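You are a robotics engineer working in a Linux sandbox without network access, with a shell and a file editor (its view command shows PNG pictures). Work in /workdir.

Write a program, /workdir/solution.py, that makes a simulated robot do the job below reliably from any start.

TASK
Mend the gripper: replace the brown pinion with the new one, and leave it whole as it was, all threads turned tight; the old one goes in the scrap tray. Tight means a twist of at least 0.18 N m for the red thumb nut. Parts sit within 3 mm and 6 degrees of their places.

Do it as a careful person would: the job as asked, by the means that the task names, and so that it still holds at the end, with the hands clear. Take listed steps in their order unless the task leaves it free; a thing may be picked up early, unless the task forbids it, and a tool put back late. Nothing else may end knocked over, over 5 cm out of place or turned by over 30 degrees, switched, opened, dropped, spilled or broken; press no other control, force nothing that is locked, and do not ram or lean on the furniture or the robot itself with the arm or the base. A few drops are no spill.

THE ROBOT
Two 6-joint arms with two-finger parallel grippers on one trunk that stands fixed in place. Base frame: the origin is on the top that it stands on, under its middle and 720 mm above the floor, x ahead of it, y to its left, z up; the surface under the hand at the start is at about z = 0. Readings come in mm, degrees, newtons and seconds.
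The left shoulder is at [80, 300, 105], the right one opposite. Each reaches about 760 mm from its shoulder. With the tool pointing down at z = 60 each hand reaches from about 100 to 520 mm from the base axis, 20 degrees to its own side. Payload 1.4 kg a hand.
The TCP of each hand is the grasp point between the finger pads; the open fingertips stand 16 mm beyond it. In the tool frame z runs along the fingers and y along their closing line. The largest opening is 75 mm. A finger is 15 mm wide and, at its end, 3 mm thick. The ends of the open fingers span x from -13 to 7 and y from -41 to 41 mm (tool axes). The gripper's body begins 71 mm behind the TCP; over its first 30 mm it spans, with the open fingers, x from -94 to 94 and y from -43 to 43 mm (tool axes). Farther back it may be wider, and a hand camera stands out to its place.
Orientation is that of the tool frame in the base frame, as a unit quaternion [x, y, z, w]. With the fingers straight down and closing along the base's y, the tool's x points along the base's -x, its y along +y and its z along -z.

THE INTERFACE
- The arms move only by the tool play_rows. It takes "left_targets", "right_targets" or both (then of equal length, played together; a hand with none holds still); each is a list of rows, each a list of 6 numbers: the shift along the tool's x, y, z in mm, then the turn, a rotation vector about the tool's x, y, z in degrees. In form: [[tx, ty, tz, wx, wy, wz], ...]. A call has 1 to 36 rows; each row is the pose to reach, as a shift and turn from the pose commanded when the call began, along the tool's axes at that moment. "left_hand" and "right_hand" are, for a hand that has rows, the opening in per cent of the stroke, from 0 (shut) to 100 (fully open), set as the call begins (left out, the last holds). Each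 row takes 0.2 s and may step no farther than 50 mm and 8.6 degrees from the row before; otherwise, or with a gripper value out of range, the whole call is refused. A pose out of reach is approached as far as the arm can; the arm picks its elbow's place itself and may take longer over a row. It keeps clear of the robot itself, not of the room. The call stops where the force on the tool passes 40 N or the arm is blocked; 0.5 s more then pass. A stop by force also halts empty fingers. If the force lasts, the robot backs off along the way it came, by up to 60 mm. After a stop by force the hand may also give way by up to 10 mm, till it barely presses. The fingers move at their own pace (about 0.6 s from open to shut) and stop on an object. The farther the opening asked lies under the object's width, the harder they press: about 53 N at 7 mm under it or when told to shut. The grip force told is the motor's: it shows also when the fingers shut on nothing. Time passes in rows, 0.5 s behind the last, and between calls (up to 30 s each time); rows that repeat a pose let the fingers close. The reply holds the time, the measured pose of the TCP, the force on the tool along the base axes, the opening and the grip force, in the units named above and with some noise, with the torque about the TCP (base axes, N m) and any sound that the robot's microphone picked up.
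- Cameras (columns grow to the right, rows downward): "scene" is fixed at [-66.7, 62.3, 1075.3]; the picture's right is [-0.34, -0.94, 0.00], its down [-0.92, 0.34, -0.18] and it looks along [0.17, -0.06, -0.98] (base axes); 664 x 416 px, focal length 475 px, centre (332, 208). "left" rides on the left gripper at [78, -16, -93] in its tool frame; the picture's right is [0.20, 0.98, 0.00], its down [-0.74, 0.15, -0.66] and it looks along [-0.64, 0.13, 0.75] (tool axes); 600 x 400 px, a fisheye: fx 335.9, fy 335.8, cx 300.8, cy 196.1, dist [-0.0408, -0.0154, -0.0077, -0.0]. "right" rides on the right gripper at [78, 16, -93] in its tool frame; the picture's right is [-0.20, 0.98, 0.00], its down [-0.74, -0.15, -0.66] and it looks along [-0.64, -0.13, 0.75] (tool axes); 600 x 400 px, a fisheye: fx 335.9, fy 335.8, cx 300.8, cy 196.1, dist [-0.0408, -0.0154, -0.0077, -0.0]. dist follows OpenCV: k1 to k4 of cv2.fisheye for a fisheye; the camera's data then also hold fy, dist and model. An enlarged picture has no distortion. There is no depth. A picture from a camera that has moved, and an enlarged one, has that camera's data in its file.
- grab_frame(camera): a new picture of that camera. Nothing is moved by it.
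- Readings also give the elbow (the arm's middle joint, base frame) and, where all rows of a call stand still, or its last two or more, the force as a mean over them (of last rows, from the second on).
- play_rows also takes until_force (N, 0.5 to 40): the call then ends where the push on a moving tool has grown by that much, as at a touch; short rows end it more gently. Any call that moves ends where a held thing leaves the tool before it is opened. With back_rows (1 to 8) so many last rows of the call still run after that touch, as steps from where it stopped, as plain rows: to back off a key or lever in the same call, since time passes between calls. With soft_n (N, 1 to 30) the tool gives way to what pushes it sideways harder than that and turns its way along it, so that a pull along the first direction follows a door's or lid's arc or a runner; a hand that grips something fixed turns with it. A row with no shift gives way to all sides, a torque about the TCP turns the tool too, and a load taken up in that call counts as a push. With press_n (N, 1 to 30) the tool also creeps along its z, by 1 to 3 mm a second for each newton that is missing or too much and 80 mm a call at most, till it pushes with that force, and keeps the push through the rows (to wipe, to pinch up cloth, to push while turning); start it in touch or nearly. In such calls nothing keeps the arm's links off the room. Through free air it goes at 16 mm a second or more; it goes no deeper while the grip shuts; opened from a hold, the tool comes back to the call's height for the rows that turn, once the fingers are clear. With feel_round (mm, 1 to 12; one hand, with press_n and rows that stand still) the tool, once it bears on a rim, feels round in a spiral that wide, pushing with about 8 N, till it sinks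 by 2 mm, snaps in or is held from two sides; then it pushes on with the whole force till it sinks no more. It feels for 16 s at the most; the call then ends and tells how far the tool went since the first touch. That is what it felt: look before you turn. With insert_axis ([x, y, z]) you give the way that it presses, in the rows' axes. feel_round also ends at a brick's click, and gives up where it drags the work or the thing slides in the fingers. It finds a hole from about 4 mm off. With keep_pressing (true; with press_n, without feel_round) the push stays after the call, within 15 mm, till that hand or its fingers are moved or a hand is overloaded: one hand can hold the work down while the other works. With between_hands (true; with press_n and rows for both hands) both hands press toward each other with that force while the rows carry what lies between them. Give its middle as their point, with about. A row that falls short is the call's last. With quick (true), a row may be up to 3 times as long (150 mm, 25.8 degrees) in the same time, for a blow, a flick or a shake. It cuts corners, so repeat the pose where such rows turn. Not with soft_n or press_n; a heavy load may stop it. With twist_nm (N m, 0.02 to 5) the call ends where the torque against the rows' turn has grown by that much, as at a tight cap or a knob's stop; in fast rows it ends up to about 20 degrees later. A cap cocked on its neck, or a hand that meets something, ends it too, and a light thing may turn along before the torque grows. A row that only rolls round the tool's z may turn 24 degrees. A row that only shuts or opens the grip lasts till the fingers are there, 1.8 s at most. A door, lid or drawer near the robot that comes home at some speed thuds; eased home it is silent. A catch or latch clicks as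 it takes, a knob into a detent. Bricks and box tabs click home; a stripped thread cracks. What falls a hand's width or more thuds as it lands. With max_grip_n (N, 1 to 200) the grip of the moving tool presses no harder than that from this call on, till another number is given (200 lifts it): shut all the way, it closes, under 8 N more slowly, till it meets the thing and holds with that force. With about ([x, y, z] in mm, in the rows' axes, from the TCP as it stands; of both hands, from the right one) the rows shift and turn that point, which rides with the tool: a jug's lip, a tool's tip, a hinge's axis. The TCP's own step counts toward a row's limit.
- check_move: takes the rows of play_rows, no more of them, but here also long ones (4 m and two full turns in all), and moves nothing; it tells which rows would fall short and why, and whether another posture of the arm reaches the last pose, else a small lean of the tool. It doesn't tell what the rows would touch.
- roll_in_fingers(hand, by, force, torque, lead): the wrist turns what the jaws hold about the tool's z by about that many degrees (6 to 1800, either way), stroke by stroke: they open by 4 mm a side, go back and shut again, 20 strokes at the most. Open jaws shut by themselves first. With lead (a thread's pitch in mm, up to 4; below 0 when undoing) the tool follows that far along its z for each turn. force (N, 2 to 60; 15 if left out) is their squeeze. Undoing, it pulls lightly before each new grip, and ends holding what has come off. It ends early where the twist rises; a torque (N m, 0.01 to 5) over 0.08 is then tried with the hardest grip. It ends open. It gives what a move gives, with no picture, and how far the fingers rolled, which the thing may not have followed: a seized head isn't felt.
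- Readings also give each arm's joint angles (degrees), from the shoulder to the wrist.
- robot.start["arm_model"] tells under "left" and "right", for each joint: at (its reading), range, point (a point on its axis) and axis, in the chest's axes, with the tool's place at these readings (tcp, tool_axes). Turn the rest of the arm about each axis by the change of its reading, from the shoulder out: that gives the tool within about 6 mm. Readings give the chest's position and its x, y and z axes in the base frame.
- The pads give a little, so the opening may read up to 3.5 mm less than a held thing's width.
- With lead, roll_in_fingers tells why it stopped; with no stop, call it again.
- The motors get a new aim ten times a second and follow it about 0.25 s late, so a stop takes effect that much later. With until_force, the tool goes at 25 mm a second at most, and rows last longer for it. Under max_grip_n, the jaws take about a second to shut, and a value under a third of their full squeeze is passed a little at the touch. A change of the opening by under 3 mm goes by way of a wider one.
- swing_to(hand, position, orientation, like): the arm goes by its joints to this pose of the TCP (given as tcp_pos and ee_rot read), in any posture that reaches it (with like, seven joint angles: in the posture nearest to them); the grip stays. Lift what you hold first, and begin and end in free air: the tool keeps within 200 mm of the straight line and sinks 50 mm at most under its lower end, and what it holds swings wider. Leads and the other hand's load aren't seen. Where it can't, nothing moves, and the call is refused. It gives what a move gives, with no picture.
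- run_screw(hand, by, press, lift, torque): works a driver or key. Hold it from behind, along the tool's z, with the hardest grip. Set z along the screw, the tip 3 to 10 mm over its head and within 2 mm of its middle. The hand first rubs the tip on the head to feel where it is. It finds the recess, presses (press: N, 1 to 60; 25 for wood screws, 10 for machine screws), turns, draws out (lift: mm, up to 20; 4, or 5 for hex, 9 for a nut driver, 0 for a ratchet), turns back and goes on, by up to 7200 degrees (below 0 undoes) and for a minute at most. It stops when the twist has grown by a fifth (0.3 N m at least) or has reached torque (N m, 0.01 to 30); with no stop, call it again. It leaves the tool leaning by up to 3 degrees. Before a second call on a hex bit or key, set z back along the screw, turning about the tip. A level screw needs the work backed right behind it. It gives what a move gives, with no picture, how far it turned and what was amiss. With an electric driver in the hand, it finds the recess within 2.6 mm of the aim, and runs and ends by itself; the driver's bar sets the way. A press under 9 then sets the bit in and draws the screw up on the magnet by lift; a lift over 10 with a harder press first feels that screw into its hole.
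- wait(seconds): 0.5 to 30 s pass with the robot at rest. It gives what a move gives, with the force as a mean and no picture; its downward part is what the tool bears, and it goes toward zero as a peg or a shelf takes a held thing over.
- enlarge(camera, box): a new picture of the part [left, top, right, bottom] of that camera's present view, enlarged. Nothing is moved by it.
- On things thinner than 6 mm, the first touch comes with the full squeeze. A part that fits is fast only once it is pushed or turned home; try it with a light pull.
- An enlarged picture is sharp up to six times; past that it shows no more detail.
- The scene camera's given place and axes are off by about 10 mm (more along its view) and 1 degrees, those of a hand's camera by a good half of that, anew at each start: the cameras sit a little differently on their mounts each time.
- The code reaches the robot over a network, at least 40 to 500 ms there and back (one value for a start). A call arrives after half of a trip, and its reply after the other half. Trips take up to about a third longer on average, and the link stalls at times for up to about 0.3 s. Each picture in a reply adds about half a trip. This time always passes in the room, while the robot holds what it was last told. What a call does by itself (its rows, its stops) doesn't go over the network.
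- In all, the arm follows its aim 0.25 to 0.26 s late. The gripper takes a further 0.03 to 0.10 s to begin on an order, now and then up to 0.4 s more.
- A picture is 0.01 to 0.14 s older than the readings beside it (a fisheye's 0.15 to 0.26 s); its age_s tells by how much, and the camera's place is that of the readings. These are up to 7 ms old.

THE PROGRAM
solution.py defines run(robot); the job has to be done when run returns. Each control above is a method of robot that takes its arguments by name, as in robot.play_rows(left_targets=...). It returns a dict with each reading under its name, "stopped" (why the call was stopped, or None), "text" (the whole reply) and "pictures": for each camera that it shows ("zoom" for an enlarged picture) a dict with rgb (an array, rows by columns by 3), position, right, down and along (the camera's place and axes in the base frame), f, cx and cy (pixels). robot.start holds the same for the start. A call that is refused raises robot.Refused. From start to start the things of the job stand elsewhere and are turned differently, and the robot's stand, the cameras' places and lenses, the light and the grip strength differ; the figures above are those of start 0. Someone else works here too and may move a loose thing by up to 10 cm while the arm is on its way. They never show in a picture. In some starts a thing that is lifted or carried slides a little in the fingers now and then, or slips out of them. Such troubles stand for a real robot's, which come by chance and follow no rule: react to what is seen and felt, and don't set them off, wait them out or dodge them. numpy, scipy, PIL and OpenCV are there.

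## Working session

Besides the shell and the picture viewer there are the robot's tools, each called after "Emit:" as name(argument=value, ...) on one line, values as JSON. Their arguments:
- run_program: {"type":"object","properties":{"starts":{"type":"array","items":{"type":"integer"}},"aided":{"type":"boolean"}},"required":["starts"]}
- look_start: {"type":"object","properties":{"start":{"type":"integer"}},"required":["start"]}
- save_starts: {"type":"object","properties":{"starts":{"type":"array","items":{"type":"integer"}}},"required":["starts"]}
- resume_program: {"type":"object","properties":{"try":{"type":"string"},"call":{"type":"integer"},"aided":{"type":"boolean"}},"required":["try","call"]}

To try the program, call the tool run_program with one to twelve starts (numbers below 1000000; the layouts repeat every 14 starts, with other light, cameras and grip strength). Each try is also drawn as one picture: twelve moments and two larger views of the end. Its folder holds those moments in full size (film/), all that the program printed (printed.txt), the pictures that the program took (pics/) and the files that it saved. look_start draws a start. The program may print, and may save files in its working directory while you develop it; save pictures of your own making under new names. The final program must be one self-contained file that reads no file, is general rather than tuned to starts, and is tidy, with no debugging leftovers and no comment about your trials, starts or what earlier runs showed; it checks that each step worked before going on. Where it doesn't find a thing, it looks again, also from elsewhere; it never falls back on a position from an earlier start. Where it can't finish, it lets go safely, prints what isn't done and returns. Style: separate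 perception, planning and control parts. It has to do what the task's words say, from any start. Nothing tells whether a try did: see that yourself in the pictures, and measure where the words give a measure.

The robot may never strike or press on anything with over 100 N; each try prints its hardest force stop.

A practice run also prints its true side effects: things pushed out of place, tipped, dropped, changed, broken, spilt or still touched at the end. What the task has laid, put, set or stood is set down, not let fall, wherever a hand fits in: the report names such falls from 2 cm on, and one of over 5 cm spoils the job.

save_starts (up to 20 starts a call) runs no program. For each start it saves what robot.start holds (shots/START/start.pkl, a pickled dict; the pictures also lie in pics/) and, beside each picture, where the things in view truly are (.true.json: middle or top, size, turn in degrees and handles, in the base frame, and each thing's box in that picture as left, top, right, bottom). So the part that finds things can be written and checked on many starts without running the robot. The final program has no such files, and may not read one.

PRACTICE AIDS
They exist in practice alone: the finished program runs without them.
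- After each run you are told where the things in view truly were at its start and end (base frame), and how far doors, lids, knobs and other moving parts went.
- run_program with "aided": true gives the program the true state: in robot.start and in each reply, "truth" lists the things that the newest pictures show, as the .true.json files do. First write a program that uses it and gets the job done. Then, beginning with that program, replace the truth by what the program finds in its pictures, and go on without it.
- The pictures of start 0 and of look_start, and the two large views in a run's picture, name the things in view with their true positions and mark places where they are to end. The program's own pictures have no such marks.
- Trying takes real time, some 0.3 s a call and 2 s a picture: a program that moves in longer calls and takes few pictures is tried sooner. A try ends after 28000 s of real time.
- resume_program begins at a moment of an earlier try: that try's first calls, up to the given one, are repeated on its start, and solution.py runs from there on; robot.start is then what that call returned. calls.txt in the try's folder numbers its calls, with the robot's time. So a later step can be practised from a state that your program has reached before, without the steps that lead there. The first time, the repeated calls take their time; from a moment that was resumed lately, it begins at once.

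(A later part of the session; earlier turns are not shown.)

```bash
cd /workdir && cat src/i_handling.py
```

```text
from h_looking import *  # DEV


# =============================================================================
# Control: picking, placing and fitting
# =============================================================================

class Handler:
    """What one hand can do with the parts."""

    HOVER = 35.0
    RESTING = np.array([-75.0, -15, 78, 84, 62, 90])
    NUDGES = ((0, 0), (0, 0), (0.8, 0), (-0.8, 0), (0, 0.8), (0, -0.8))

    def __init__(self, arm, site):
        self.arm, self.site = arm, site
        self.eye, self.planner = Eye(arm, site), Planner(arm, site)
        self.sights = []
        self.calibrated = False

    def survey(self):
        """Lift the hand from where it starts and look over its side of the bench."""
        arm = self.arm
        x, y, z = arm.tool[:3, 3] - 70 * arm.chain.outward(arm.tool[:3, 3])
        arm.move(hand_at(x, y, z + 12, heading_of(arm.tool)))
        self.sights = self.eye.sweep()

    def calibrate(self, thing):
        """Learn the errors of arm and camera from the fingers, and from a thing seen from several sides."""
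        arm, eye = self.arm, self.eye
        views, misses, fingers_known = [(0, 170), (0, 125), (-55, 130), (55, 130)], 0, False
        again = False
        while views:
            joints = self.planner.viewpoint(thing, *views[0])
            if joints is not None:
                self.travel(joints)
                if not fingers_known and eye.check_fingers(arm.FULL_OPENING):
                    fingers_known = True
                    eye.check_fingers(26)
                    arm.grip(arm.FULL_OPENING)
                again = eye.close_look(thing, 14 if again else 30, again)
                if not again and misses < 4:
                    misses += 1
                    self.search(thing)
                    continue
                self.calibrated |= again and fingers_known
            views.pop(0)
        note('cal', arm.calibration.state, 'friction', arm.friction)  # DEV
        if not self.calibrated:
            raise Setback(f"the {thing.name} and the fingers don't show clearly")

    def travel(self, goal, opening=None):
        """Go over all obstacles to these joint readings."""
        if goal is None:
            raise Setback("a pose was out of reach")
        for stop in self.planner.route(goal, max(self.arm.opening, opening or 0)):
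            self.arm.swing(stop, opening=opening)
            opening = None

    def rise(self, height, step=8.0):
        """Go straight up to this height, as far as the wrist allows without leaning."""
        tool = self.arm.tool
        for lift in np.arange(height - tool[2, 3], 0, -5):
            if self.chain_allows(pose((0, 0, lift)) @ tool):
                return self.arm.move(pose((0, 0, lift)) @ tool, step, free=False)

    def chain_allows(self, tool, margin=2.5):
        return self.arm.chain.within_limits(self.arm.joints_for(tool, self.arm.joints), margin)

    def lift_clear(self, tool, height, radius=np.inf):
        """Go to a tool pose at another height, or as high in any pose; if the robot is in the way, make room first."""
        arm, planner = self.arm, self.planner
        for _ in range(3):
            joints = planner.raised(tool, height, radius)
            if joints is not None and planner.passable(planner.route(joints, arm.opening)):
                return self.travel(joints)
            if planner.passable([planner.shrugged(height)]):
                return arm.swing(planner.shrugged(height))
            position = arm.tool[:3, 3]
            shift = np.clip(np.mean(planner.COMFORT) - arm.chain.radius(position), -50, 50)
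            arm.swing(arm.joints_for(pose(shift * arm.chain.outward(position) + (0, 0, 15)) @ arm.tool, arm.joints))
        raise Setback("the hand can't get clear")

    def go_aloft(self):
        """Leave for the height from which the bench is surveyed."""
        x, y, z = self.arm.tool[:3, 3]
        if z < 220:
            self.lift_clear(hand_at(x, y, 0, self.arm.chain.bearing((x, y))), 230, 190)

    def retire(self):
        """Get the arm out of the other one's way."""
        if np.abs(self.arm.joints - self.RESTING).max() > 5:
            self.go_aloft()
            self.arm.swing(np.array([self.arm.joints[0], *self.eye.HIGH_UP]))
            self.arm.swing(np.array([self.RESTING[0], *self.eye.HIGH_UP]))
            self.arm.swing(self.RESTING)

    def look_down_on(self, thing, turn=0, height=150):
        """Go to where the camera has a thing's place before it, if the arm can."""
        joints = self.planner.viewpoint(thing, turn, height + thing.pose[2, 3])
        if joints is not None:
            self.travel(joints, None if self.site.held else 65)
        return joints is not None

    def outlooks(self, thing):
        """Yields sights: from here, then from over a thing's last place, then from all round."""
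        eye = self.eye
        yield [eye.whole()]
        for turn, height in ((0, 190), (70, 170), (-70, 170)):
            if thing.pose is not None and self.look_down_on(thing, turn, height):
                yield [eye.whole()]
        for stance, bearings in ((eye.HIGH_UP, (35, 0, -35, -70, -105, -140)), (eye.OTHER_WAY, (-70, -35, 0, 35, 70, 95))):
            self.go_aloft()
            sights = eye.sweep(stance, bearings)
            self.site.map_bench(sights, 0 if self.calibrated else self.site.DOUBT)
            yield sights

    def search(self, thing):
        """Find a thing that isn't where it was: standing, or, if it is a part, lying anyhow."""
        site, last, checked = self.site, thing.pose, []
        for sights in self.outlooks(thing):
            found = site.spot(thing, sights)
            if found is not None and (thing.seat is None or last is None):
                thing.pose = found
                site.home = None if thing is site.body else site.home
                return
            places = [found]
            if thing.seat is not None and last is not None:
                places += [Traces(site, thing, sight.view, sight.camera, sight.screen).place(last, 260) for sight in sights]
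            for place in places:
                if place is not None and sum(distance(place, other) < 25 for other in checked) < 2:
                    thing.pose = place
                    if self.look_down_on(thing, 60 * (len(checked) % 2)):
                        if self.eye.close_look(thing, 30):
                            return
                    elif place is found and site.spot(thing, sights, self.eye.SURE - 0.05) is not None:
                        return
                    thing.pose = last
                    checked.append(place)
        raise Setback(f"the {thing.name} is nowhere to be seen")

    def approach(self, thing, plan):
        """Hover over the tool pose that plan() gives on a thing with an opening, and see the thing from there."""
        for _ in range(5):
            grip, opening = plan()
            before = thing.pose
            self.travel(self.planner.hover(thing.pose @ grip, self.HOVER), opening)
            if not self.eye.close_look(thing):
                self.search(thing)
            elif distance(before, thing.pose) < 10 and angle_between(before, thing.pose) < 24:
                return
        raise Setback(f"the {thing.name} can't be pinned down")

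    def choose_grip(self, part):
        """Settle the grip with which the hand takes a part out of the gripper, or puts it in."""
        body, opening = self.site.body, part.kind.opening
        options = [(0.2 * rank * (part.kind is JAW), body.pose @ part.seat @ grip, opening, grip)
                   for rank, grip in enumerate(part.kind.grips)]
        grip = self.planner.choose(options, self.HOVER, body)
        if grip is None:
            raise Setback(f"the {part.name}'s seat is out of reach")
        part.grip = grip
        return grip

    def approach_seat(self, part):
        """Hover over a part in the gripper, ready to grip it."""
        self.approach(self.site.body, lambda: (part.seat @ self.choose_grip(part), part.kind.opening))

    def close_on(self, part, tool, width):
        """From the hover, grip a part where it has that width."""
        arm, before, near = self.arm, self.arm.opening, tool @ flat(z=-15)
        arm.move(near, 10)
        if arm.gap_to(near) > 10:
            raise Setback(f"something is in the way to the {part.name}")
        arm.settle(near, across=0.9, height=2, turn=0.8, tries=3)
        arm.move(tool, 4, free=False)
        if arm.gap_to(tool) > 4:    # the fingertips may have met the ground
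            tool = pose((0, 0, 2)) @ tool
            arm.move(near, 5, free=False)
            arm.move(tool, 4, free=False)
            if arm.gap_to(tool) > 5:
                raise Setback(f"the fingers don't get round the {part.name}")
        arm.settle(tool, across=1.6, height=0.9, turn=1.5, tries=2)
        note('   close_on', difference(tool, arm.tool))  # DEV
        if not arm.shut_on(width):
            missed = arm.opening
            arm.grip(before)
            raise Setback(f"the fingers shut to {missed:.0f} mm on the {part.name}")

    def take(self, part):
        """The part now goes with the hand."""
        part.in_hand = inverse(self.arm.tool) @ self.site.pose_of(part)
        part.pose, part.fitted, part.width = None, None, self.arm.opening

    def check_held(self, part):
        if abs(self.arm.opening - part.width) > 5 or not self.eye.measure_held(part):
            raise Setback(f"the {part.name} doesn't sit right in the fingers")

    def holds_well(self, part):
        """Whether the part sits in the fingers so that it can go into the gripper."""
        for grip in (part.grip, *part.kind.grips):
            for turn in part.kind.turns:
                in_hand = part.in_hand @ flat(yaw=turn)
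                if (angle_between(in_hand, inverse(grip)) < 11 and np.linalg.norm(six(in_hand @ grip)[:3]) < 7
                        and self.planner.reachable(self.site.body.pose @ part.seat @ grip, self.HOVER, part.kind.opening)):
                    part.in_hand = in_hand
                    return True
        return False

    def pull_out(self, part):
        """Lift a part out of the gripper."""
        site, arm = self.site, self.arm
        self.approach_seat(part)
        if not self.eye.measure_fitted(part):
            part.fitted = part.seat
        self.close_on(part, site.pose_of(part) @ part.grip, part.kind.width)
        self.take(part)
        start = arm.tool
        for lift in np.arange(5, part.kind.catches[0] + 9, 5):
            arm.move(pose((0, 0, lift)) @ start, 2.5, free=False)
        self.check_held(part)

    def pick_up(self, part, wanted=None):
        """Lift a loose part: by the wanted grip if it stands free for that, else by any."""
        kind, choice = part.kind, None

        def plan():
            nonlocal choice
            grip = None if wanted is None else self.planner.usual_grip(part, wanted, self.HOVER)
            choice = grip, kind.width, kind.opening
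            if grip is None:
                spare = min(kind.spare, 11)
                options = [(cost, part.pose @ grip, width + spare, (grip, width, width + spare))
                           for cost, grip, width in self.planner.grips_for(part, spare)]
                choice = self.planner.choose(options, self.HOVER, part)
            if choice is None:
                raise OutOfReach(f"the {part.name} is out of reach")
            note('   pick', part.name, 'tilt %.0f lean %.0f slant %.0f width %.0f' % (tilt_of(part.pose), tilt_of(part.pose @ choice[0] @ DOWN), tilt_of(choice[0] @ DOWN), choice[1]), choice[0][:3, 3])  # DEV
            return choice[0], choice[2]

        self.approach(part, plan)
        self.close_on(part, part.pose @ choice[0], choice[1])
        self.take(part)
        self.arm.move(pose((0, 0, 8)) @ self.arm.tool @ flat(z=-12), 6, free=False)
        self.check_held(part)

    def shift_body(self, plan):
        """Slide the whole gripper by its cover to the pose that plan() gives, if any."""
        arm, body, cover = self.arm, self.site.body, self.site.cover
        self.approach_seat(cover)
        place = plan()
        if place is not None:
            self.close_on(cover, body.pose @ cover.seat @ cover.grip, cover.kind.width)
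            start = arm.tool
            arm.move(levelled(place) @ inverse(levelled(body.pose)) @ start, 3, free=False)
            body.pose = levelled(arm.tool @ inverse(start) @ body.pose)
            self.let_go(cover, 12)

    def touch_down(self, tool):
        """From the hover, lower what is held till it bears; False if it meets something too early."""
        arm = self.arm
        doubt = min(3 * arm.calibration.height_doubt(arm.joints), 15)
        slack = 2.4 * max(arm.chain.radius(tool[:3, 3]) / 280, 1)     # by which the hand may trail in free air
        arm.move(pose((0, 0, 10 + doubt)) @ tool, 6)
        if arm.gap_to(pose((0, 0, 10 + doubt)) @ tool) > 10:
            return False
        arm.settle(pose((0, 0, 10 + doubt)) @ tool, across=3, height=2, turn=0.7, tries=2)
        for height in np.arange(3 + doubt, -14 - doubt, -2):
            arm.move(pose((0, 0, height)) @ tool, 2, free=False)
            bearing = arm.tool[2, 3] - tool[2, 3]
            if bearing - height > slack * (1 if bearing < 2.5 else 1.8):
                note('   touch at %.1f doubt %.1f' % (bearing, doubt), arm.force)  # DEV
                return bearing < 5 + doubt
        return False

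    def let_go(self, part, margin):
        """Open the fingers by a margin and back off; the caller says where the part now is."""
        arm = self.arm
        arm.grip(min(arm.opening + margin, arm.FULL_OPENING))
        part.in_hand = None
        start = arm.tool
        for gap in (7, 18):
            if self.chain_allows(start @ flat(z=-gap), 1.3):
                arm.move(start @ flat(z=-gap), 4)
        hover = self.planner.hover(start, self.HOVER)
        arm.swing(self.planner.shrugged(start[2, 3] + self.HOVER) if hover is None else hover)

    def put_down(self, part, shared=False):
        """Stand the held part on a free spot of the bench; with shared, on one that both hands reach."""
        refused = []
        while len(refused) < 3:
            place = self.planner.parking(part, refused, shared)
            self.travel(self.planner.hover(place @ self.planner.stance(part) @ inverse(part.in_hand), 22))
            self.check_held(part)
            tool = place @ self.planner.stance(part) @ inverse(part.in_hand)
            if self.touch_down(tool):
                part.pose = self.arm.tool @ part.in_hand
                part.pose[2, 3] -= apply(part.pose, part.shape.corners)[:, 2].min()
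                self.let_go(part, 14)
                if not self.eye.close_look(part):
                    self.search(part)
                return
            refused.append(place)
            self.rise(tool[2, 3] + 40)
        raise Setback(f"the {part.name} finds no footing")

    def scrap(self, part):
        """Lay the held part in the tray."""
        tray, grip = self.site.tray, None

        def plan():
            nonlocal grip
            grips = [(0.3 * abs(lean) + 0.2 * abs(shift), flat(shift, 0, TRAY_FLOOR + 17) @ hand_at(0, 0, 0, yaw, lean))
                     for lean in (0, 10, -10, 20, 30) for shift in (0, 20, -20) for yaw in range(0, 360, 30)]
            grip = self.planner.choose([(cost, tray.pose @ other, 44, other) for cost, other in grips], self.HOVER + 15, tray)
            if grip is None:
                raise OutOfReach("the tray is out of reach")
            return pose((0, 0, 15)) @ grip, None

        self.approach(tray, plan)
        self.check_held(part)
        tool = tray.pose @ grip
        tool[2, 3] += TRAY_FLOOR - apply(tool @ part.in_hand, part.shape.corners)[:, 2].min()
        if not self.touch_down(tool):
            raise Setback("the tray's floor isn't where it should be")
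        part.pose = flat(z=TRAY_FLOOR) @ levelled(self.arm.tool @ part.in_hand)
        self.let_go(part, 8)
        self.rise(70)
        if not (self.eye.close_look(part) and self.site.in_tray(part.pose[:3, 3], -12)):
            raise Setback(f"the {part.name} doesn't show in the tray")

    def watch(self, part):
        """One picture of both the gripper and the part that is to go in."""
        if not self.eye.track_body():
            raise Setback("the gripper isn't where it was")
        if not self.eye.measure_held(part, fresh=False):
            raise Setback(f"the {part.name} doesn't sit right in the fingers")

    def sink(self, tool):
        """Go down to the pose; whether the hand got there."""
        self.arm.move(tool, 1.2, free=False)
        note('   sink', difference(tool, self.arm.tool), self.arm.force, tstr(self.arm.robot.truth, ('gripper body', 'new pinion', 'yellow jaw', 'slotted cover', 'red thumb nut')))  # DEV
        return self.arm.tool[2, 3] - tool[2, 3]

    def over_seat(self, part, seat, height, nudge=(0, 0)):
        """The tool's pose that has the held part at a height over a seat in the gripper."""
        return self.site.body.pose @ flat(*nudge, height) @ seat @ inverse(part.in_hand)

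    def feel_stud(self, nut, seat, foot):
        """Set the held nut on its stud with the rim round its hole; the height of its foot there."""
        arm, catch = self.arm, nut.kind.catches[0]
        arm.shut_on(nut.width, 60)
        arm.move(self.over_seat(nut, seat, catch + 5), 3)
        self.watch(nut)
        aside = 5.3 * (inverse(self.site.body.pose) @ arm.tool)[:2, 1]
        arm.settle(self.over_seat(nut, seat, catch + 4, aside), foot, across=0.7, height=1, turn=0.8, tries=4)
        for height in np.arange(catch + 1, catch - 8, -1.3):
            if self.sink(self.over_seat(nut, seat, height, aside)) > 2.8:
                return apply(arm.tool, foot)[2]
        raise Setback("the stud can't be felt")

    def correct_depth(self, part, seat, height):
        """One picture tells depth poorly: shift the held part along the line of sight to a height known by touch."""
        tool = self.arm.tool
        error = height - (inverse(self.site.body.pose @ seat) @ tool @ part.in_hand)[2, 3]
        sight = part.in_hand[:3, 3] - self.arm.calibration.mount()[:3, 3]
        part.in_hand = pose(sight * np.clip(error, -3, 3) / (tool[2, :3] @ sight)) @ part.in_hand
        note('   depth error %.2f' % error)  # DEV

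    def pass_catch(self, part, seat, catch):
        """Line the held part up over something that it may catch on, and lower it past."""
        arm, foot, depth = self.arm, part.in_hand[:3, 3], min(catch + 2, 4.5)
        felt = self.feel_stud(part, seat, foot) if part.kind is NUT else None
        for nudge in self.NUDGES:
            if felt is None:
                arm.move(self.over_seat(part, seat, catch + 2), 3, free=catch == part.kind.catches[0])
            else:
                arm.move(pose((0, 0, felt + 2.5 - apply(arm.tool, foot)[2])) @ arm.tool, 1.5, free=False)
            self.watch(part)
            if felt is not None:
                self.correct_depth(part, seat, catch + apply(arm.tool, foot)[2] - felt)
            arm.settle(self.over_seat(part, seat, catch + 1.5, nudge), part.in_hand[:3, 3],
                       across=0.35, height=0.8, turn=0.45, tries=6)
            note('   settled', difference(self.over_seat(part, seat, catch + 1.5, nudge), arm.tool, part.in_hand[:3, 3]))  # DEV
            sunk = depth - self.sink(self.over_seat(part, seat, catch - depth, nudge))
            note('   sunk %.2f' % sunk, 'felt %.2f' % (felt - apply(arm.tool, foot)[2]) if felt else '')  # DEV
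            if sunk > 1.75 if felt is None else apply(arm.tool, foot)[2] < felt - 1.25:
                return
            felt = apply(arm.tool, foot)[2] if felt is None else felt
        raise Setback(f"the {part.name} doesn't go in")

    def lower_into(self, part, seat):
        """Carry the held part over its seat, look at the gripper past it, and bring it down."""
        arm, body, catches = self.arm, self.site.body, part.kind.catches
        aside = pose((0, -62 * np.sign(CAMERA_MOUNT[arm.side][1, 3]) * (part.kind is COVER), 0))
        clear = max(catches[0] + 18, self.site.assembly().corners[:, 2].max() + 8 - seat[2, 3])
        self.approach(body, lambda: (inverse(body.pose) @ self.over_seat(part, seat, clear - self.HOVER) @ aside, None))
        self.check_held(part)
        arm.move(self.over_seat(part, seat, catches[0] + 12))
        for catch in catches:
            self.pass_catch(part, seat, catch)
        for height in (*np.arange(catches[-1] - 7, 0, -4), -2):
            if self.sink(self.over_seat(part, seat, height)) > (6 if height > 0 else 3.8):
                raise Setback(f"the {part.name} sticks on its way down")

    def fit_in(self, part):
        """Put the held part in the gripper, let go and see that it sits right."""
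        site, seat = self.site, part.seat
        if part.kind is JAW:
            seat = seat @ flat(np.clip(-0.26 * wrap(yaw_of(site.new.fitted), 30), -0.5, 1))
        self.lower_into(part, seat)
        part.fitted = seat
        self.let_go(part, 7)
        if not (self.eye.track_body(part) and self.eye.measure_fitted(part)):
            raise Setback(f"the {part.name} doesn't show in its seat")
        if not self.sits_right(part):
            raise Setback(f"the {part.name} sits askew")

    @staticmethod
    def sits_right(part):
        off = six(inverse(part.seat) @ part.fitted)
        return np.linalg.norm(off[:2]) < 2.6 and abs(off[2]) < 3 and np.abs(off[3:]).max() < 5

    def get_clear(self):
        """After a setback: let go of what isn't being carried, and back off."""
        arm, held = self.arm, self.site.held
        if held:
            arm.shut_on(held.width)
            if abs(arm.opening - held.width) > 5:
                held.pose, held.in_hand, held = levelled(arm.tool @ held.in_hand), None, None
        if not held and arm.squeeze > 5:
            arm.grip(min(arm.opening + 10, arm.FULL_OPENING))
        start = arm.tool
        if start[2, 3] < 120:
            self.rise(start[2, 3] + 12, 3)
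            self.lift_clear(start, max(start[2, 3] + 25, 125 if not held else 0))

    def find_again(self, part):
        """Find out where a part that isn't held has got to: into its seat, or anywhere else in any pose."""
        site, eye, body = self.site, self.eye, self.site.body
        last, was_in = site.pose_of(part), part.fitted is not None
        if distance(last, body.pose) < 130:
            part.pose, part.fitted = None, part.seat if was_in else None
            self.look_down_on(body, 0, 170)
            if not eye.close_look(body, 25):
                part.fitted = None if was_in else part.seat
                if not eye.close_look(body, 25):
                    found = site.spot(body, [eye.whole()])
                    body.pose = body.pose if found is None else found
            if was_in or distance(last, body.pose @ part.seat) < 15:
                last = body.pose @ part.seat
        part.pose, part.fitted = last, None
        self.look_down_on(part, 0, 125)
        if not eye.close_look(part, 35):
            self.search(part)
        off = six(part.kind.nearest(inverse(body.pose @ part.seat) @ part.pose, np.eye(4)))
        note('   found', part.name, part.pose[:3, 3], 'tilt %.0f' % tilt_of(part.pose), 'off seat', off, tstr(self.arm.robot.truth, None))  # DEV
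        if np.linalg.norm(off[:2]) < 6 and -5 < off[2] < (10 if part.kind is NUT else 4) and np.abs(off[3:5]).max() < 8:
            part.pose, part.fitted = None, part.seat @ unsix(off)
```

```bash
cd /workdir && cat src/j_screwing.py src/g_planning.py
```

```text
from i_handling import *  # DEV


# =============================================================================
# Control: the thumb nuts
# =============================================================================

class Screwer:
    """Turns a nut by strokes of the whole hand round the nut's axis."""

    THREAD = 6.0        # the nut is free this high over its seat; it rises by 1 mm a turn
    LOWEST = 92.4       # height of the tool at which the fingertips clear the jaws
    OPENING = 38.0
    LIGHT, FIRM = 3.0, 27.0     # N on the nut: to keep it on its thread, and the gripper from turning along
    SLANT = 0.3         # of the firm push, so that it aims between the gripper's feet
    TIGHT = 0.31        # N m as read, of which up to 0.1 is the joints' friction

    def __init__(self, handler, nut):
        self.handler, self.nut = handler, nut
        self.arm, self.eye, self.site = handler.arm, handler.eye, handler.site
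        self.low = self.high = None     # the headings between which the hand can turn
        self.rise = 0.0                 # of the nut over its seat
        self.offset = np.eye(4)         # of the hand from the nut's axis, while it holds the nut off centre

    @property
    def axis(self):
        return (self.site.body.pose @ self.nut.seat)[:3, 3]

    @property
    def heading(self):
        bearing = self.arm.chain.bearing(self.axis)
        return bearing + wrap(heading_of(self.arm.tool) - bearing)

    @property
    def push(self):
        return self.FIRM * (self.site.body.pose[:3, :3] @ (-self.SLANT * np.sign(self.nut.seat[0, 3]), 0, -1))

    def tool_at(self, heading, lift=0.0):
        x, y, z = self.axis
        z += max(self.LOWEST - COVER_TOP, NUT.grips[0][2, 3] + self.rise)
        return hand_at(x, y, z + lift, heading) @ self.offset

    def set_rise(self, rise):
        self.rise = float(np.clip(rise, 0, self.THREAD))
        self.nut.fitted = flat(z=self.rise) @ self.nut.seat

    def measure(self):
        """See where the gripper stands, and how high the nut over its seat."""
        if not (self.eye.track_body(self.nut) and self.eye.measure_fitted(self.nut)):
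            raise Setback("the nut doesn't show on its stud")
        return self.nut.fitted[2, 3] - COVER_TOP

    def find_sweep(self):
        self.low, self.high = self.handler.planner.sweep_of(self.axis, self.LOWEST, self.push)
        note('   sweep', self.low, self.high, 'bearing %.0f' % self.arm.chain.bearing(self.axis))  # DEV
        if self.high - self.low < NUT.period:
            raise Setback("the hand has no room to turn the nut")

    def surround(self):
        """Bring the open fingers down round the nut."""
        self.handler.approach_seat(self.nut)
        self.set_rise(self.measure())
        self.find_sweep()
        self.arm.move(self.tool_at(self.heading, 12), 10)
        self.arm.move(self.tool_at(self.heading), 4)

    def arc(self, angle, step, lift=0.0):
        """Joint readings for a turn of the hand round the nut."""
        path, start = [self.arm.joints], self.heading
        count = int(abs(angle) / step) + 1
        for share in np.arange(1, count + 1) / count:
            path.append(self.arm.joints_for(self.tool_at(start + angle * share, lift * share), path[-1]))
            if path[-1] is None:
                raise Setback("a pose was out of reach")
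        return path[1:]

    def take_hold(self, heading, force=30, look=False):
        """Open, go round to a heading and grip the nut again."""
        arm = self.arm
        if arm.opening < self.OPENING - 3:
            arm.grip(self.OPENING)
        self.offset = np.eye(4)
        if look:
            self.eye.track_body(self.nut)
        arm.follow(self.arc(heading - self.heading, 14), quick=True)
        note('   hold', difference(self.tool_at(self.heading), arm.tool))  # DEV
        arm.settle(self.tool_at(self.heading), across=1.0, height=1.2, turn=1.0, tries=2)
        if not arm.shut_on(NUT.width, force):
            raise Setback("the fingers missed the nut")

    def stroke(self, angle):
        """Turn the held nut anticlockwise by an angle."""
        arm = self.arm
        path = self.arc(angle, 12, np.clip(self.rise + angle / 360, 0, self.THREAD) - self.rise)
        aims = [aim + arm.lean_on(joints, np.array([0, 0, -self.LIGHT])) for joints, aim in zip(path, arm.leads(path))]
        arm.play_aims(aims + aims[-1:], free=False, quick=True)
        self.set_rise(self.rise + angle / 360)
        note('   stroke %.0f rise %.2f' % (angle, self.rise), difference(self.tool_at(self.heading), arm.tool), 'w %.1f tw %.2f' % (arm.opening, arm.twist), 't', arm.reply['time'], tstr(arm.robot.truth))  # DEV

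    def run(self, turns):
        """Turn the nut anticlockwise, in strokes of whole lobes, and keep hold of it."""
        lobes, most = round(abs(turns) * 360 / NUT.period), int((self.high - self.low) / NUT.period)
        count = int(np.ceil(lobes / most))
        for number in range(count):
            angle = np.sign(turns) * NUT.period * ((lobes + number) // count)
            self.take_hold((self.low + self.high - angle) / 2, look=number % 3 == 2)
            self.stroke(angle)

    def press_round(self, steps):
        """Turn the held nut in steps while pressing the gripper onto the bench over its feet; yields each twist."""
        arm = self.arm
        start, joints, turned = arm.tool, arm.joints, 0.0
        for number, step in enumerate(steps):
            turned, last = turned + step, joints
            joints = arm.joints_for(pose(start[:3, 3]) @ flat(yaw=turned) @ pose(-start[:3, 3]) @ start, last)
            if joints is None:
                raise Setback("a pose was out of reach")
            lead = arm.friction * np.clip((joints - last) / 0.1, -1, 1)
            press = arm.lean_on(joints, self.push)
            if number == 0:
                arm.play_aims([last + press * share for share in (0.25, 0.5, 0.75, 1)], free=False)
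            arm.play_aims([joints + lead + press] * 2, free=False)
            note('   press %.0f twist %.2f j6 lead %.2f' % (turned, arm.twist, arm.aim[5] - arm.joints[5]), arm.force, arm.reply[arm.side + '_ft_torque'], difference(start, arm.tool)[:5], tstr(arm.robot.truth))  # DEV
            yield arm.twist

    def ease_off(self):
        arm = self.arm
        arm.play_aims([arm.aim + (arm.joints - arm.aim) * share for share in (0.3, 0.6, 0.85, 1)], free=False)

    # ---- off

    def unscrew(self):
        """Run the nut off its stud and lift it."""
        self.surround()
        if self.rise < 3.5:
            self.set_rise(0)
            self.take_hold(max(self.low, self.heading - 20), 60)
            list(self.press_round([15, 15, 15]))
            self.ease_off()
            self.set_rise(45 / 360)
        self.run(self.THREAD - self.rise + 0.2)
        for _ in range(8):
            if self.comes_off():
                return
            self.run(0.6)
        raise Setback("the nut doesn't come off")

    def comes_off(self):
        """Lift the nut a little, and further only if the gripper stays behind."""
        arm, nut, body = self.arm, self.nut, self.site.body
        start, before = arm.tool, body.pose
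        self.handler.take(nut)
        for lift in (4, 6, 8):
            if arm.tool[2, 3] - start[2, 3] < 3:
                arm.move(pose((0, 0, lift)) @ start, 1.5, free=False)
        lifted = arm.tool[2, 3] - start[2, 3]
        stays = self.eye.track_body() and self.axis[2] - (before @ nut.seat)[2, 3] < 1.5
        note('   lifted %.1f' % lifted, stays, tstr(arm.robot.truth))  # DEV
        if not stays or lifted < 2.5:
            arm.move(start, 1.5, free=False)
            body.pose, nut.in_hand = before, None
            self.set_rise(self.THREAD)
            return False
        arm.move(pose((0, 0, 14)) @ start, 4)
        self.handler.check_held(nut)
        return True

    # ---- on

    def start(self):
        """Set the held nut on its stud and screw it on."""
        nut = self.nut
        turn = yaw_of(inverse(nut.seat) @ self.handler.choose_grip(nut) @ nut.in_hand)
        self.handler.lower_into(nut, flat(z=self.THREAD) @ nut.seat @ flat(yaw=turn))
        nut.in_hand = None
        self.set_rise(self.THREAD)
        self.find_sweep()
        self.offset = inverse(self.tool_at(self.heading)) @ self.arm.tool
        self.stroke(self.low - self.heading)
        self.screw_down(0.8)

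    def resume(self):
        """Go on with a nut that is on its stud, at a height that is only seen."""
        self.surround()
        self.screw_down(2.5)

    def screw_down(self, sure):
        """Run the nut down to where it is sure to be free still, and turn it tight; if it won't seat, take it off."""
        if self.rise > sure + 0.2:
            self.run(sure - self.rise)
        tight = self.tighten()
        self.arm.grip(self.OPENING + 4)
        self.handler.rise(self.LOWEST + 25, 5)
        self.handler.approach_seat(self.nut)
        self.nut.done = tight and self.measure() < 2.5
        if not self.nut.done:
            self.unscrew()

    def tighten(self):
        """Turn on step by step till the twist is reached, or stays high for long; whether that came about."""
        spare = max(self.high - self.low - 170, 0)
        first, last = self.high - 0.3 * spare, self.low + 0.7 * spare
        for _ in range(int(1700 / (first - last)) + 1):
            self.take_hold(first, 60, look=True)
            twists = [0.0] * 8

            def steps():
                while self.heading > last + 5:
                    yield -3.5 if max(twists[-2:]) > 0.13 or len(twists) < 10 else -12

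            for twist in self.press_round(steps()):
                twists.append(twist)
                if (np.mean(twists[-3:]) >= self.TIGHT or min(twists[-2:]) > self.TIGHT + 0.02
                        or min(twists[-8:]) > 0.2):
                    self.ease_off()
                    self.set_rise(0)
                    return True
            self.ease_off()
            self.set_rise(self.rise - (first - last) / 360)
        return False
from f_arm import *  # DEV


# =============================================================================
# Planning: ways, grips and places to put things
# =============================================================================

def between(stops, step):
    """Joint readings from stop to stop, no joint turning by more than step at a time."""
    path = []
    for first, second in zip(stops, stops[1:]):
        count = int(np.abs(second - first).max() / step) + 1
        path += [first + (second - first) * (i + 1) / count for i in range(count)]
    return path


class Planner:
    MARGIN = 12.0           # kept free round obstacles
    COMFORT = (175, 320)    # distances from the arm's foot at which the hand is free to turn
    LEAN = 42.0             # the most that the hand leans to pick something up

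    def __init__(self, arm, site):
        self.arm, self.chain, self.site = arm, arm.chain, site

    def heights(self, without=None):
        """The site's heights with the camera's pole and the arms' feet."""
        layer = self.site.heights(without)
        for centre, radius, height in (((0, 0), 50, 60), ((0, 0), 25, 400),
                                       (self.chain.foot * (1, -1), 65, 400), (self.chain.foot, 70, 5)):
            inside = np.linalg.norm(self.site.grid - centre, axis=2) < radius
            layer[inside] = np.maximum(layer[inside], height)
        return layer

    def obstacles(self, without=None):
        return cv2.dilate(self.heights(without), self.site.disc(self.MARGIN))

    def clearance(self, layer, tool, points):
        """How far the lowest of these points of the tool stays above the obstacles."""
        placed = apply(tool, points)
        ground = layer[self.site.cells(placed)]
        return float((placed[:, 2] - ground).min(where=ground > 0, initial=100))

    def raised(self, tool, height, radius=np.inf):
        """Joint readings for the tool at another height, drawn in to a radius, leaning out as little as it must."""
        outward = self.chain.outward(tool[:3, 3])
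        position = np.r_[self.chain.foot, height] + outward * min(self.chain.radius(tool[:3, 3]), radius)
        for lean in range(0, 70, 5):
            target = pose(position, lean * np.cross(outward, (0, 0, 1))) @ pose(-tool[:3, 3]) @ tool
            joints = self.arm.joints_for(target)
            if self.chain.within_limits(joints, 3):
                return joints
        return None

    def shrugged(self, height):
        """Joint readings, well within their limits, with the hand lifted to a height by the shoulder alone."""
        joints = np.clip(self.arm.joints, *(self.chain.limits + (5, -5)).T)
        while self.arm.calibration.tool(joints)[2, 3] < height and joints[1] > self.chain.limits[1, 0] + 10:
            joints = joints - np.eye(6)[1]
        return joints

    def hover(self, tool, gap):
        """Joint readings for the tool backed off along its own axis."""
        backed = tool @ flat(z=-gap)
        return self.raised(backed, backed[2, 3])

    def route(self, goal, opening):
        """Joint readings that lead straight up, across by the lowest way that is clear, and down to the goal's."""
        arm, held = self.arm, self.site.held
        points = hand_points(opening)
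        if held:
            points = np.vstack([points, apply(held.in_hand, held.shape.outline())])
        ends = arm.tool, arm.calibration.tool(goal)
        layer = np.maximum(self.obstacles(), JAW_HEIGHT if distance(*ends) > 40 else 1)
        best, least = [goal], np.inf
        for extra in (0, 10, 20, 35, 50, 70, 95, 125, 160, 200):
            height = min(end[2, 3] for end in ends) + extra
            up, down = (self.raised(end, height) if end[2, 3] < height - 1 else joints
                        for end, joints in zip(ends, (arm.joints, goal)))
            for radius in (np.inf, 240, 180):
                drawn = [self.raised(end, max(height, end[2, 3]), radius) for end in ends
                         if self.chain.radius(end[:3, 3]) > radius]
                stops = [up, *drawn, down]
                if any(joints is None for joints in stops):
                    continue
                rooms = np.array([self.clearance(layer, arm.calibration.tool(joints), points)
                                  for joints in [up] + between(stops, 3)])
                cost = (np.clip(10 - rooms, 0, 60) ** 2).sum() + 0.3 * extra
                if cost < least:
                    best, least = stops[up is arm.joints:] + [goal] * (down is not goal), cost
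                if rooms.min() > 10:
                    return best
        note('   route: least cost %.0f' % least)  # DEV
        return best

    def passable(self, stops):
        """Whether the robot would go through these joint readings without meeting itself."""
        path = between([self.arm.joints, *stops], 22)
        return self.arm.can_follow(path) == len(path)

    def reachable(self, tool, gap, opening):
        """Whether the robot gets there from the hover, with some room to spare toward its own foot."""
        joints, hover = self.arm.joints_for(tool), self.hover(tool, gap)
        nearer = self.arm.joints_for(pose(-5 * self.chain.outward(tool[:3, 3])) @ tool, joints)
        return hover is not None and nearer is not None and self.passable([*self.route(hover, opening), joints, nearer])

    def viewpoint(self, thing, turn, height):
        """Joint readings, heading that far from outward, at which the camera has a thing before it; or None."""
        calibration, (x, y, z) = self.arm.calibration, thing.pose[:3, 3]
        options = []
        for back in range(-30, 200, 20):
            joints = self.raised(hand_at(x, y, 0, self.chain.bearing((x, y)) + turn) @ flat(back), height)
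            if joints is not None:
                seen = unit(apply(inverse(calibration.tool(joints) @ calibration.mount()), (x, y, z + thing.kind.face)))
                options.append((np.hypot(seen[0], seen[1] + 0.17), joints))
        options.sort(key=lambda option: option[0])
        return next((joints for miss, joints in options
                     if miss < 0.4 and self.passable(self.route(joints, self.arm.opening))), None)

    def choose(self, options, gap, without=None, tightest=np.inf):
        """Of (cost, tool pose, opening, label) options, the label of the best that the hand can take, or None.

        The hand's body may come into the margin round obstacles by as much as tightest.
        """
        layer, ranked = self.obstacles(without), []
        points = hand_points(40)[hand_points(40)[:, 2] < -30]
        for cost, tool, opening, label in options:
            crowding = max(5 - self.clearance(layer, tool, points), 0)
            joints = self.arm.joints_for(tool) if crowding < tightest else None
            if self.chain.within_limits(joints, 4):
                ranked.append((cost + crowding + (abs(joints[5]) / 60) ** 2, tool, opening, label))
        ranked.sort(key=lambda option: option[0])
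        return next((label for _, tool, opening, label in ranked if self.reachable(tool, gap, opening)), None)

    def neighbours(self, part):
        """All that stands near a loose part, as one shape."""
        return sum((shape for shape in self.site.standing(part)
                    if np.linalg.norm(shape.corners[:, :2] - part.pose[:2, 3], axis=1).min() < 200), Shape())

    def keeps_off(self, things, tool, opening):
        """Whether the hand touches neither the bench nor these things."""
        points = hand_points(opening)
        return (self.clears_bench(tool, opening) and not things.contains(apply(tool, finger_points(opening)), 1.0).any()
                and not things.contains(apply(tool, points[points[:, 2] < -30]), 10.0).any())

    def grips_for(self, part, spare):
        """(cost, grip, width) for the ways in which the fingers can take a loose part as it lies.

        The cheapest are those after which the part can be stood upright.
        """
        kind, near, options = part.kind, self.neighbours(part), []
        for pinch, width, cost in kind.other_grips:
            lean, slant = tilt_of(part.pose @ pinch @ DOWN), tilt_of(pinch @ DOWN)
            righting = 0 if part is self.site.old else 0.4 * slant + 2 * max(slant - self.LEAN, 0)
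            for back in (0, 2, 4) if lean < self.LEAN else ():
                grip = pinch @ flat(z=-back)
                points = apply(grip, np.vstack([finger_points(width + 3), finger_points(width + spare)]))
                if self.keeps_off(near, part.pose @ grip, width + spare) and not kind.shape.contains(points, -0.3).any():
                    grazing = 2 * max(3 - apply(part.pose, points)[:, 2].min(), 0)
                    options.append((cost + righting + grazing + 0.3 * lean + 1.5 * back, grip, width))
                    break
        return sorted(options, key=lambda option: option[0])[:250]

    def usual_grip(self, part, grip, gap):
        """This grip, or one that a loose part's symmetry makes equal, if the part stands free for it; else None."""
        near, opening = self.neighbours(part), part.kind.opening
        grips = [flat(yaw=turn) @ grip for turn in part.kind.turns] if part not in self.site.strays() else []
        return self.choose([(0, part.pose @ grip, opening, grip) for grip in grips
                            if self.keeps_off(near, part.pose @ grip, opening)], gap, part, 20)

    @staticmethod
    def clears_bench(tool, opening):
        points = hand_points(opening)
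        return bool((apply(tool, points)[:, 2] > np.where(points[:, 2] > -60, 0.8, 7)).all())

    def stance(self, part):
        """The pose at the origin in which the held part can be set down: upright, or as nearly as the hand can lean."""
        grip = inverse(part.in_hand)
        slant, axis = tilt_of(grip @ DOWN), unit(np.cross(-grip[:3, 2], (0, 0, 1)))
        for tilt in np.arange(0, slant + 3, 3):
            stance = pose(turn=axis * tilt)
            stance[2, 3] = -apply(stance, part.shape.corners)[:, 2].min()
            if slant - tilt <= self.LEAN + 8 and self.clears_bench(stance @ grip, part.width + 10):
                break
        return stance

    def parking(self, part, avoid=(), shared=False):
        """A level pose on bare bench near the gripper, where the held part is easy to set down and to take up again.

        With shared, the other hand has to reach it too.
        """
        site, opening, stance = self.site, part.width + 16, self.stance(part)
        grip, footprint = stance @ inverse(part.in_hand), apply(stance, part.kind.filling[:300])
        layer, points = self.obstacles(part), hand_points(opening)
        room = cv2.distanceTransform((self.heights(part) == 0).astype(np.uint8), cv2.DIST_L2, 5) * site.CELL
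        spots = site.grid[::3, ::3].reshape(-1, 2)
        radii = np.linalg.norm(spots - self.chain.foot, axis=1)
        if shared:
            handy = np.maximum(radii, np.linalg.norm(spots - self.chain.foot * (1, -1), axis=1)) < self.COMFORT[1] + 60
        else:
            handy = radii < self.COMFORT[1]
        spots = spots[handy & (radii > self.COMFORT[0]) & (room[site.cells(spots)] > 25)]
        later = heading_of(part.grip) - heading_of(grip) if len(part.kind.turns) == 1 else 0
        options, feasible = [], {}
        for spot in spots:
            bearing, band = self.chain.bearing(spot), self.chain.radius(spot) // 15
            if abs(bearing) > 115 or any(np.linalg.norm(spot - other[:2, 3]) < 60 for other in avoid):
                continue
            way = np.linspace(site.body.pose[:2, 3], spot, 12)[3:]     # best not carried over other things
            crossing = sum(max(part.kind.radius + other.kind.radius - np.linalg.norm(way - other.pose[:2, 3], axis=1).min(), 0)
                           for other in (site.tray, *site.parts) if other.pose is not None)
            for turn in (0, 40, -40, 70, -70, 90, -90, 110, -110):
                place = flat(*spot, 0, bearing + turn - heading_of(grip))
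                if (band, turn) not in feasible:
                    feasible[band, turn] = self.chain.within_limits(self.arm.joints_for(place @ grip), 6)
                gap = room[site.cells(apply(place, footprint))].min()
                if feasible[band, turn] and gap > 14:
                    cost = (0.7 * distance(place, site.body.pose) + crossing + 0.25 * abs(turn)
                            + 10 * max(abs(wrap(turn + later)) - 95, 0) + 0.25 * max(55 - gap, 0) ** 2
                            + 20 * max(15 - self.clearance(layer, place @ grip, points), 0))
                    options.append((cost, place))
        options.sort(key=lambda option: option[0])
        for cost, place in options[:200:4]:
            if self.chain.within_limits(self.arm.joints_for(place @ grip), 5) and self.reachable(place @ grip, 35, opening):
                note('   parking', part.name, place[:2, 3], 'yaw %.0f cost %.0f stance %.0f lean %.0f' % (yaw_of(place), cost, tilt_of(stance), tilt_of(grip @ DOWN)))  # DEV
                return place
        raise Setback(f"there is no room to put the {part.name} down")

    def sweep_of(self, axis, height, push):
        """The headings between which the hand, now over a nut, can turn round it at that height with a push (N)."""
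        arm = self.arm
        bearing = self.chain.bearing(axis)
        start = bearing + wrap(heading_of(arm.tool) - bearing)
        x, y, _ = axis - 4 * self.chain.outward(axis)
        ends = []
        for way in (-1, 1):
            path, joints = [], arm.joints
            for heading in start + way * np.arange(0, 250, 8):
                joints = arm.joints_for(hand_at(x, y, height, heading), joints)
                if not self.chain.within_limits(joints, 6):
                    break
                path.append(joints)
            pushing = [joints + arm.lean_on(joints, push) for joints in path]
            count = min(arm.can_follow(path), arm.can_follow(pushing)) if path else 0
            ends.append(start + way * 8 * max(count - 1, 0))
        return ends

    def better_place(self):
        """Where to shift the gripper, at most 40 mm, if a nut is too near the arm's foot or too far; else None."""
        body = self.site.body.pose

        def awkwardness(placed):
            radii = [self.chain.radius((placed @ nut.seat)[:3, 3]) for nut in self.site.nuts]
            return max(145 - min(radii), max(radii) - 380, 0)

        if awkwardness(body) < 8:
            return None
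        room = cv2.distanceTransform((self.heights(self.site.body) == 0).astype(np.uint8), cv2.DIST_L2, 5)
        outline = self.site.body.shape.outline(30)
        places = [flat(x, y) @ body for radius in range(10, 41, 5) for x, y in circle(radius)]
        return min(places, key=lambda place: 3 * awkwardness(place) + distance(place, body)
                   + 4 * max(15 - self.site.CELL * room[self.site.cells(apply(place, outline))].min(), 0))
```

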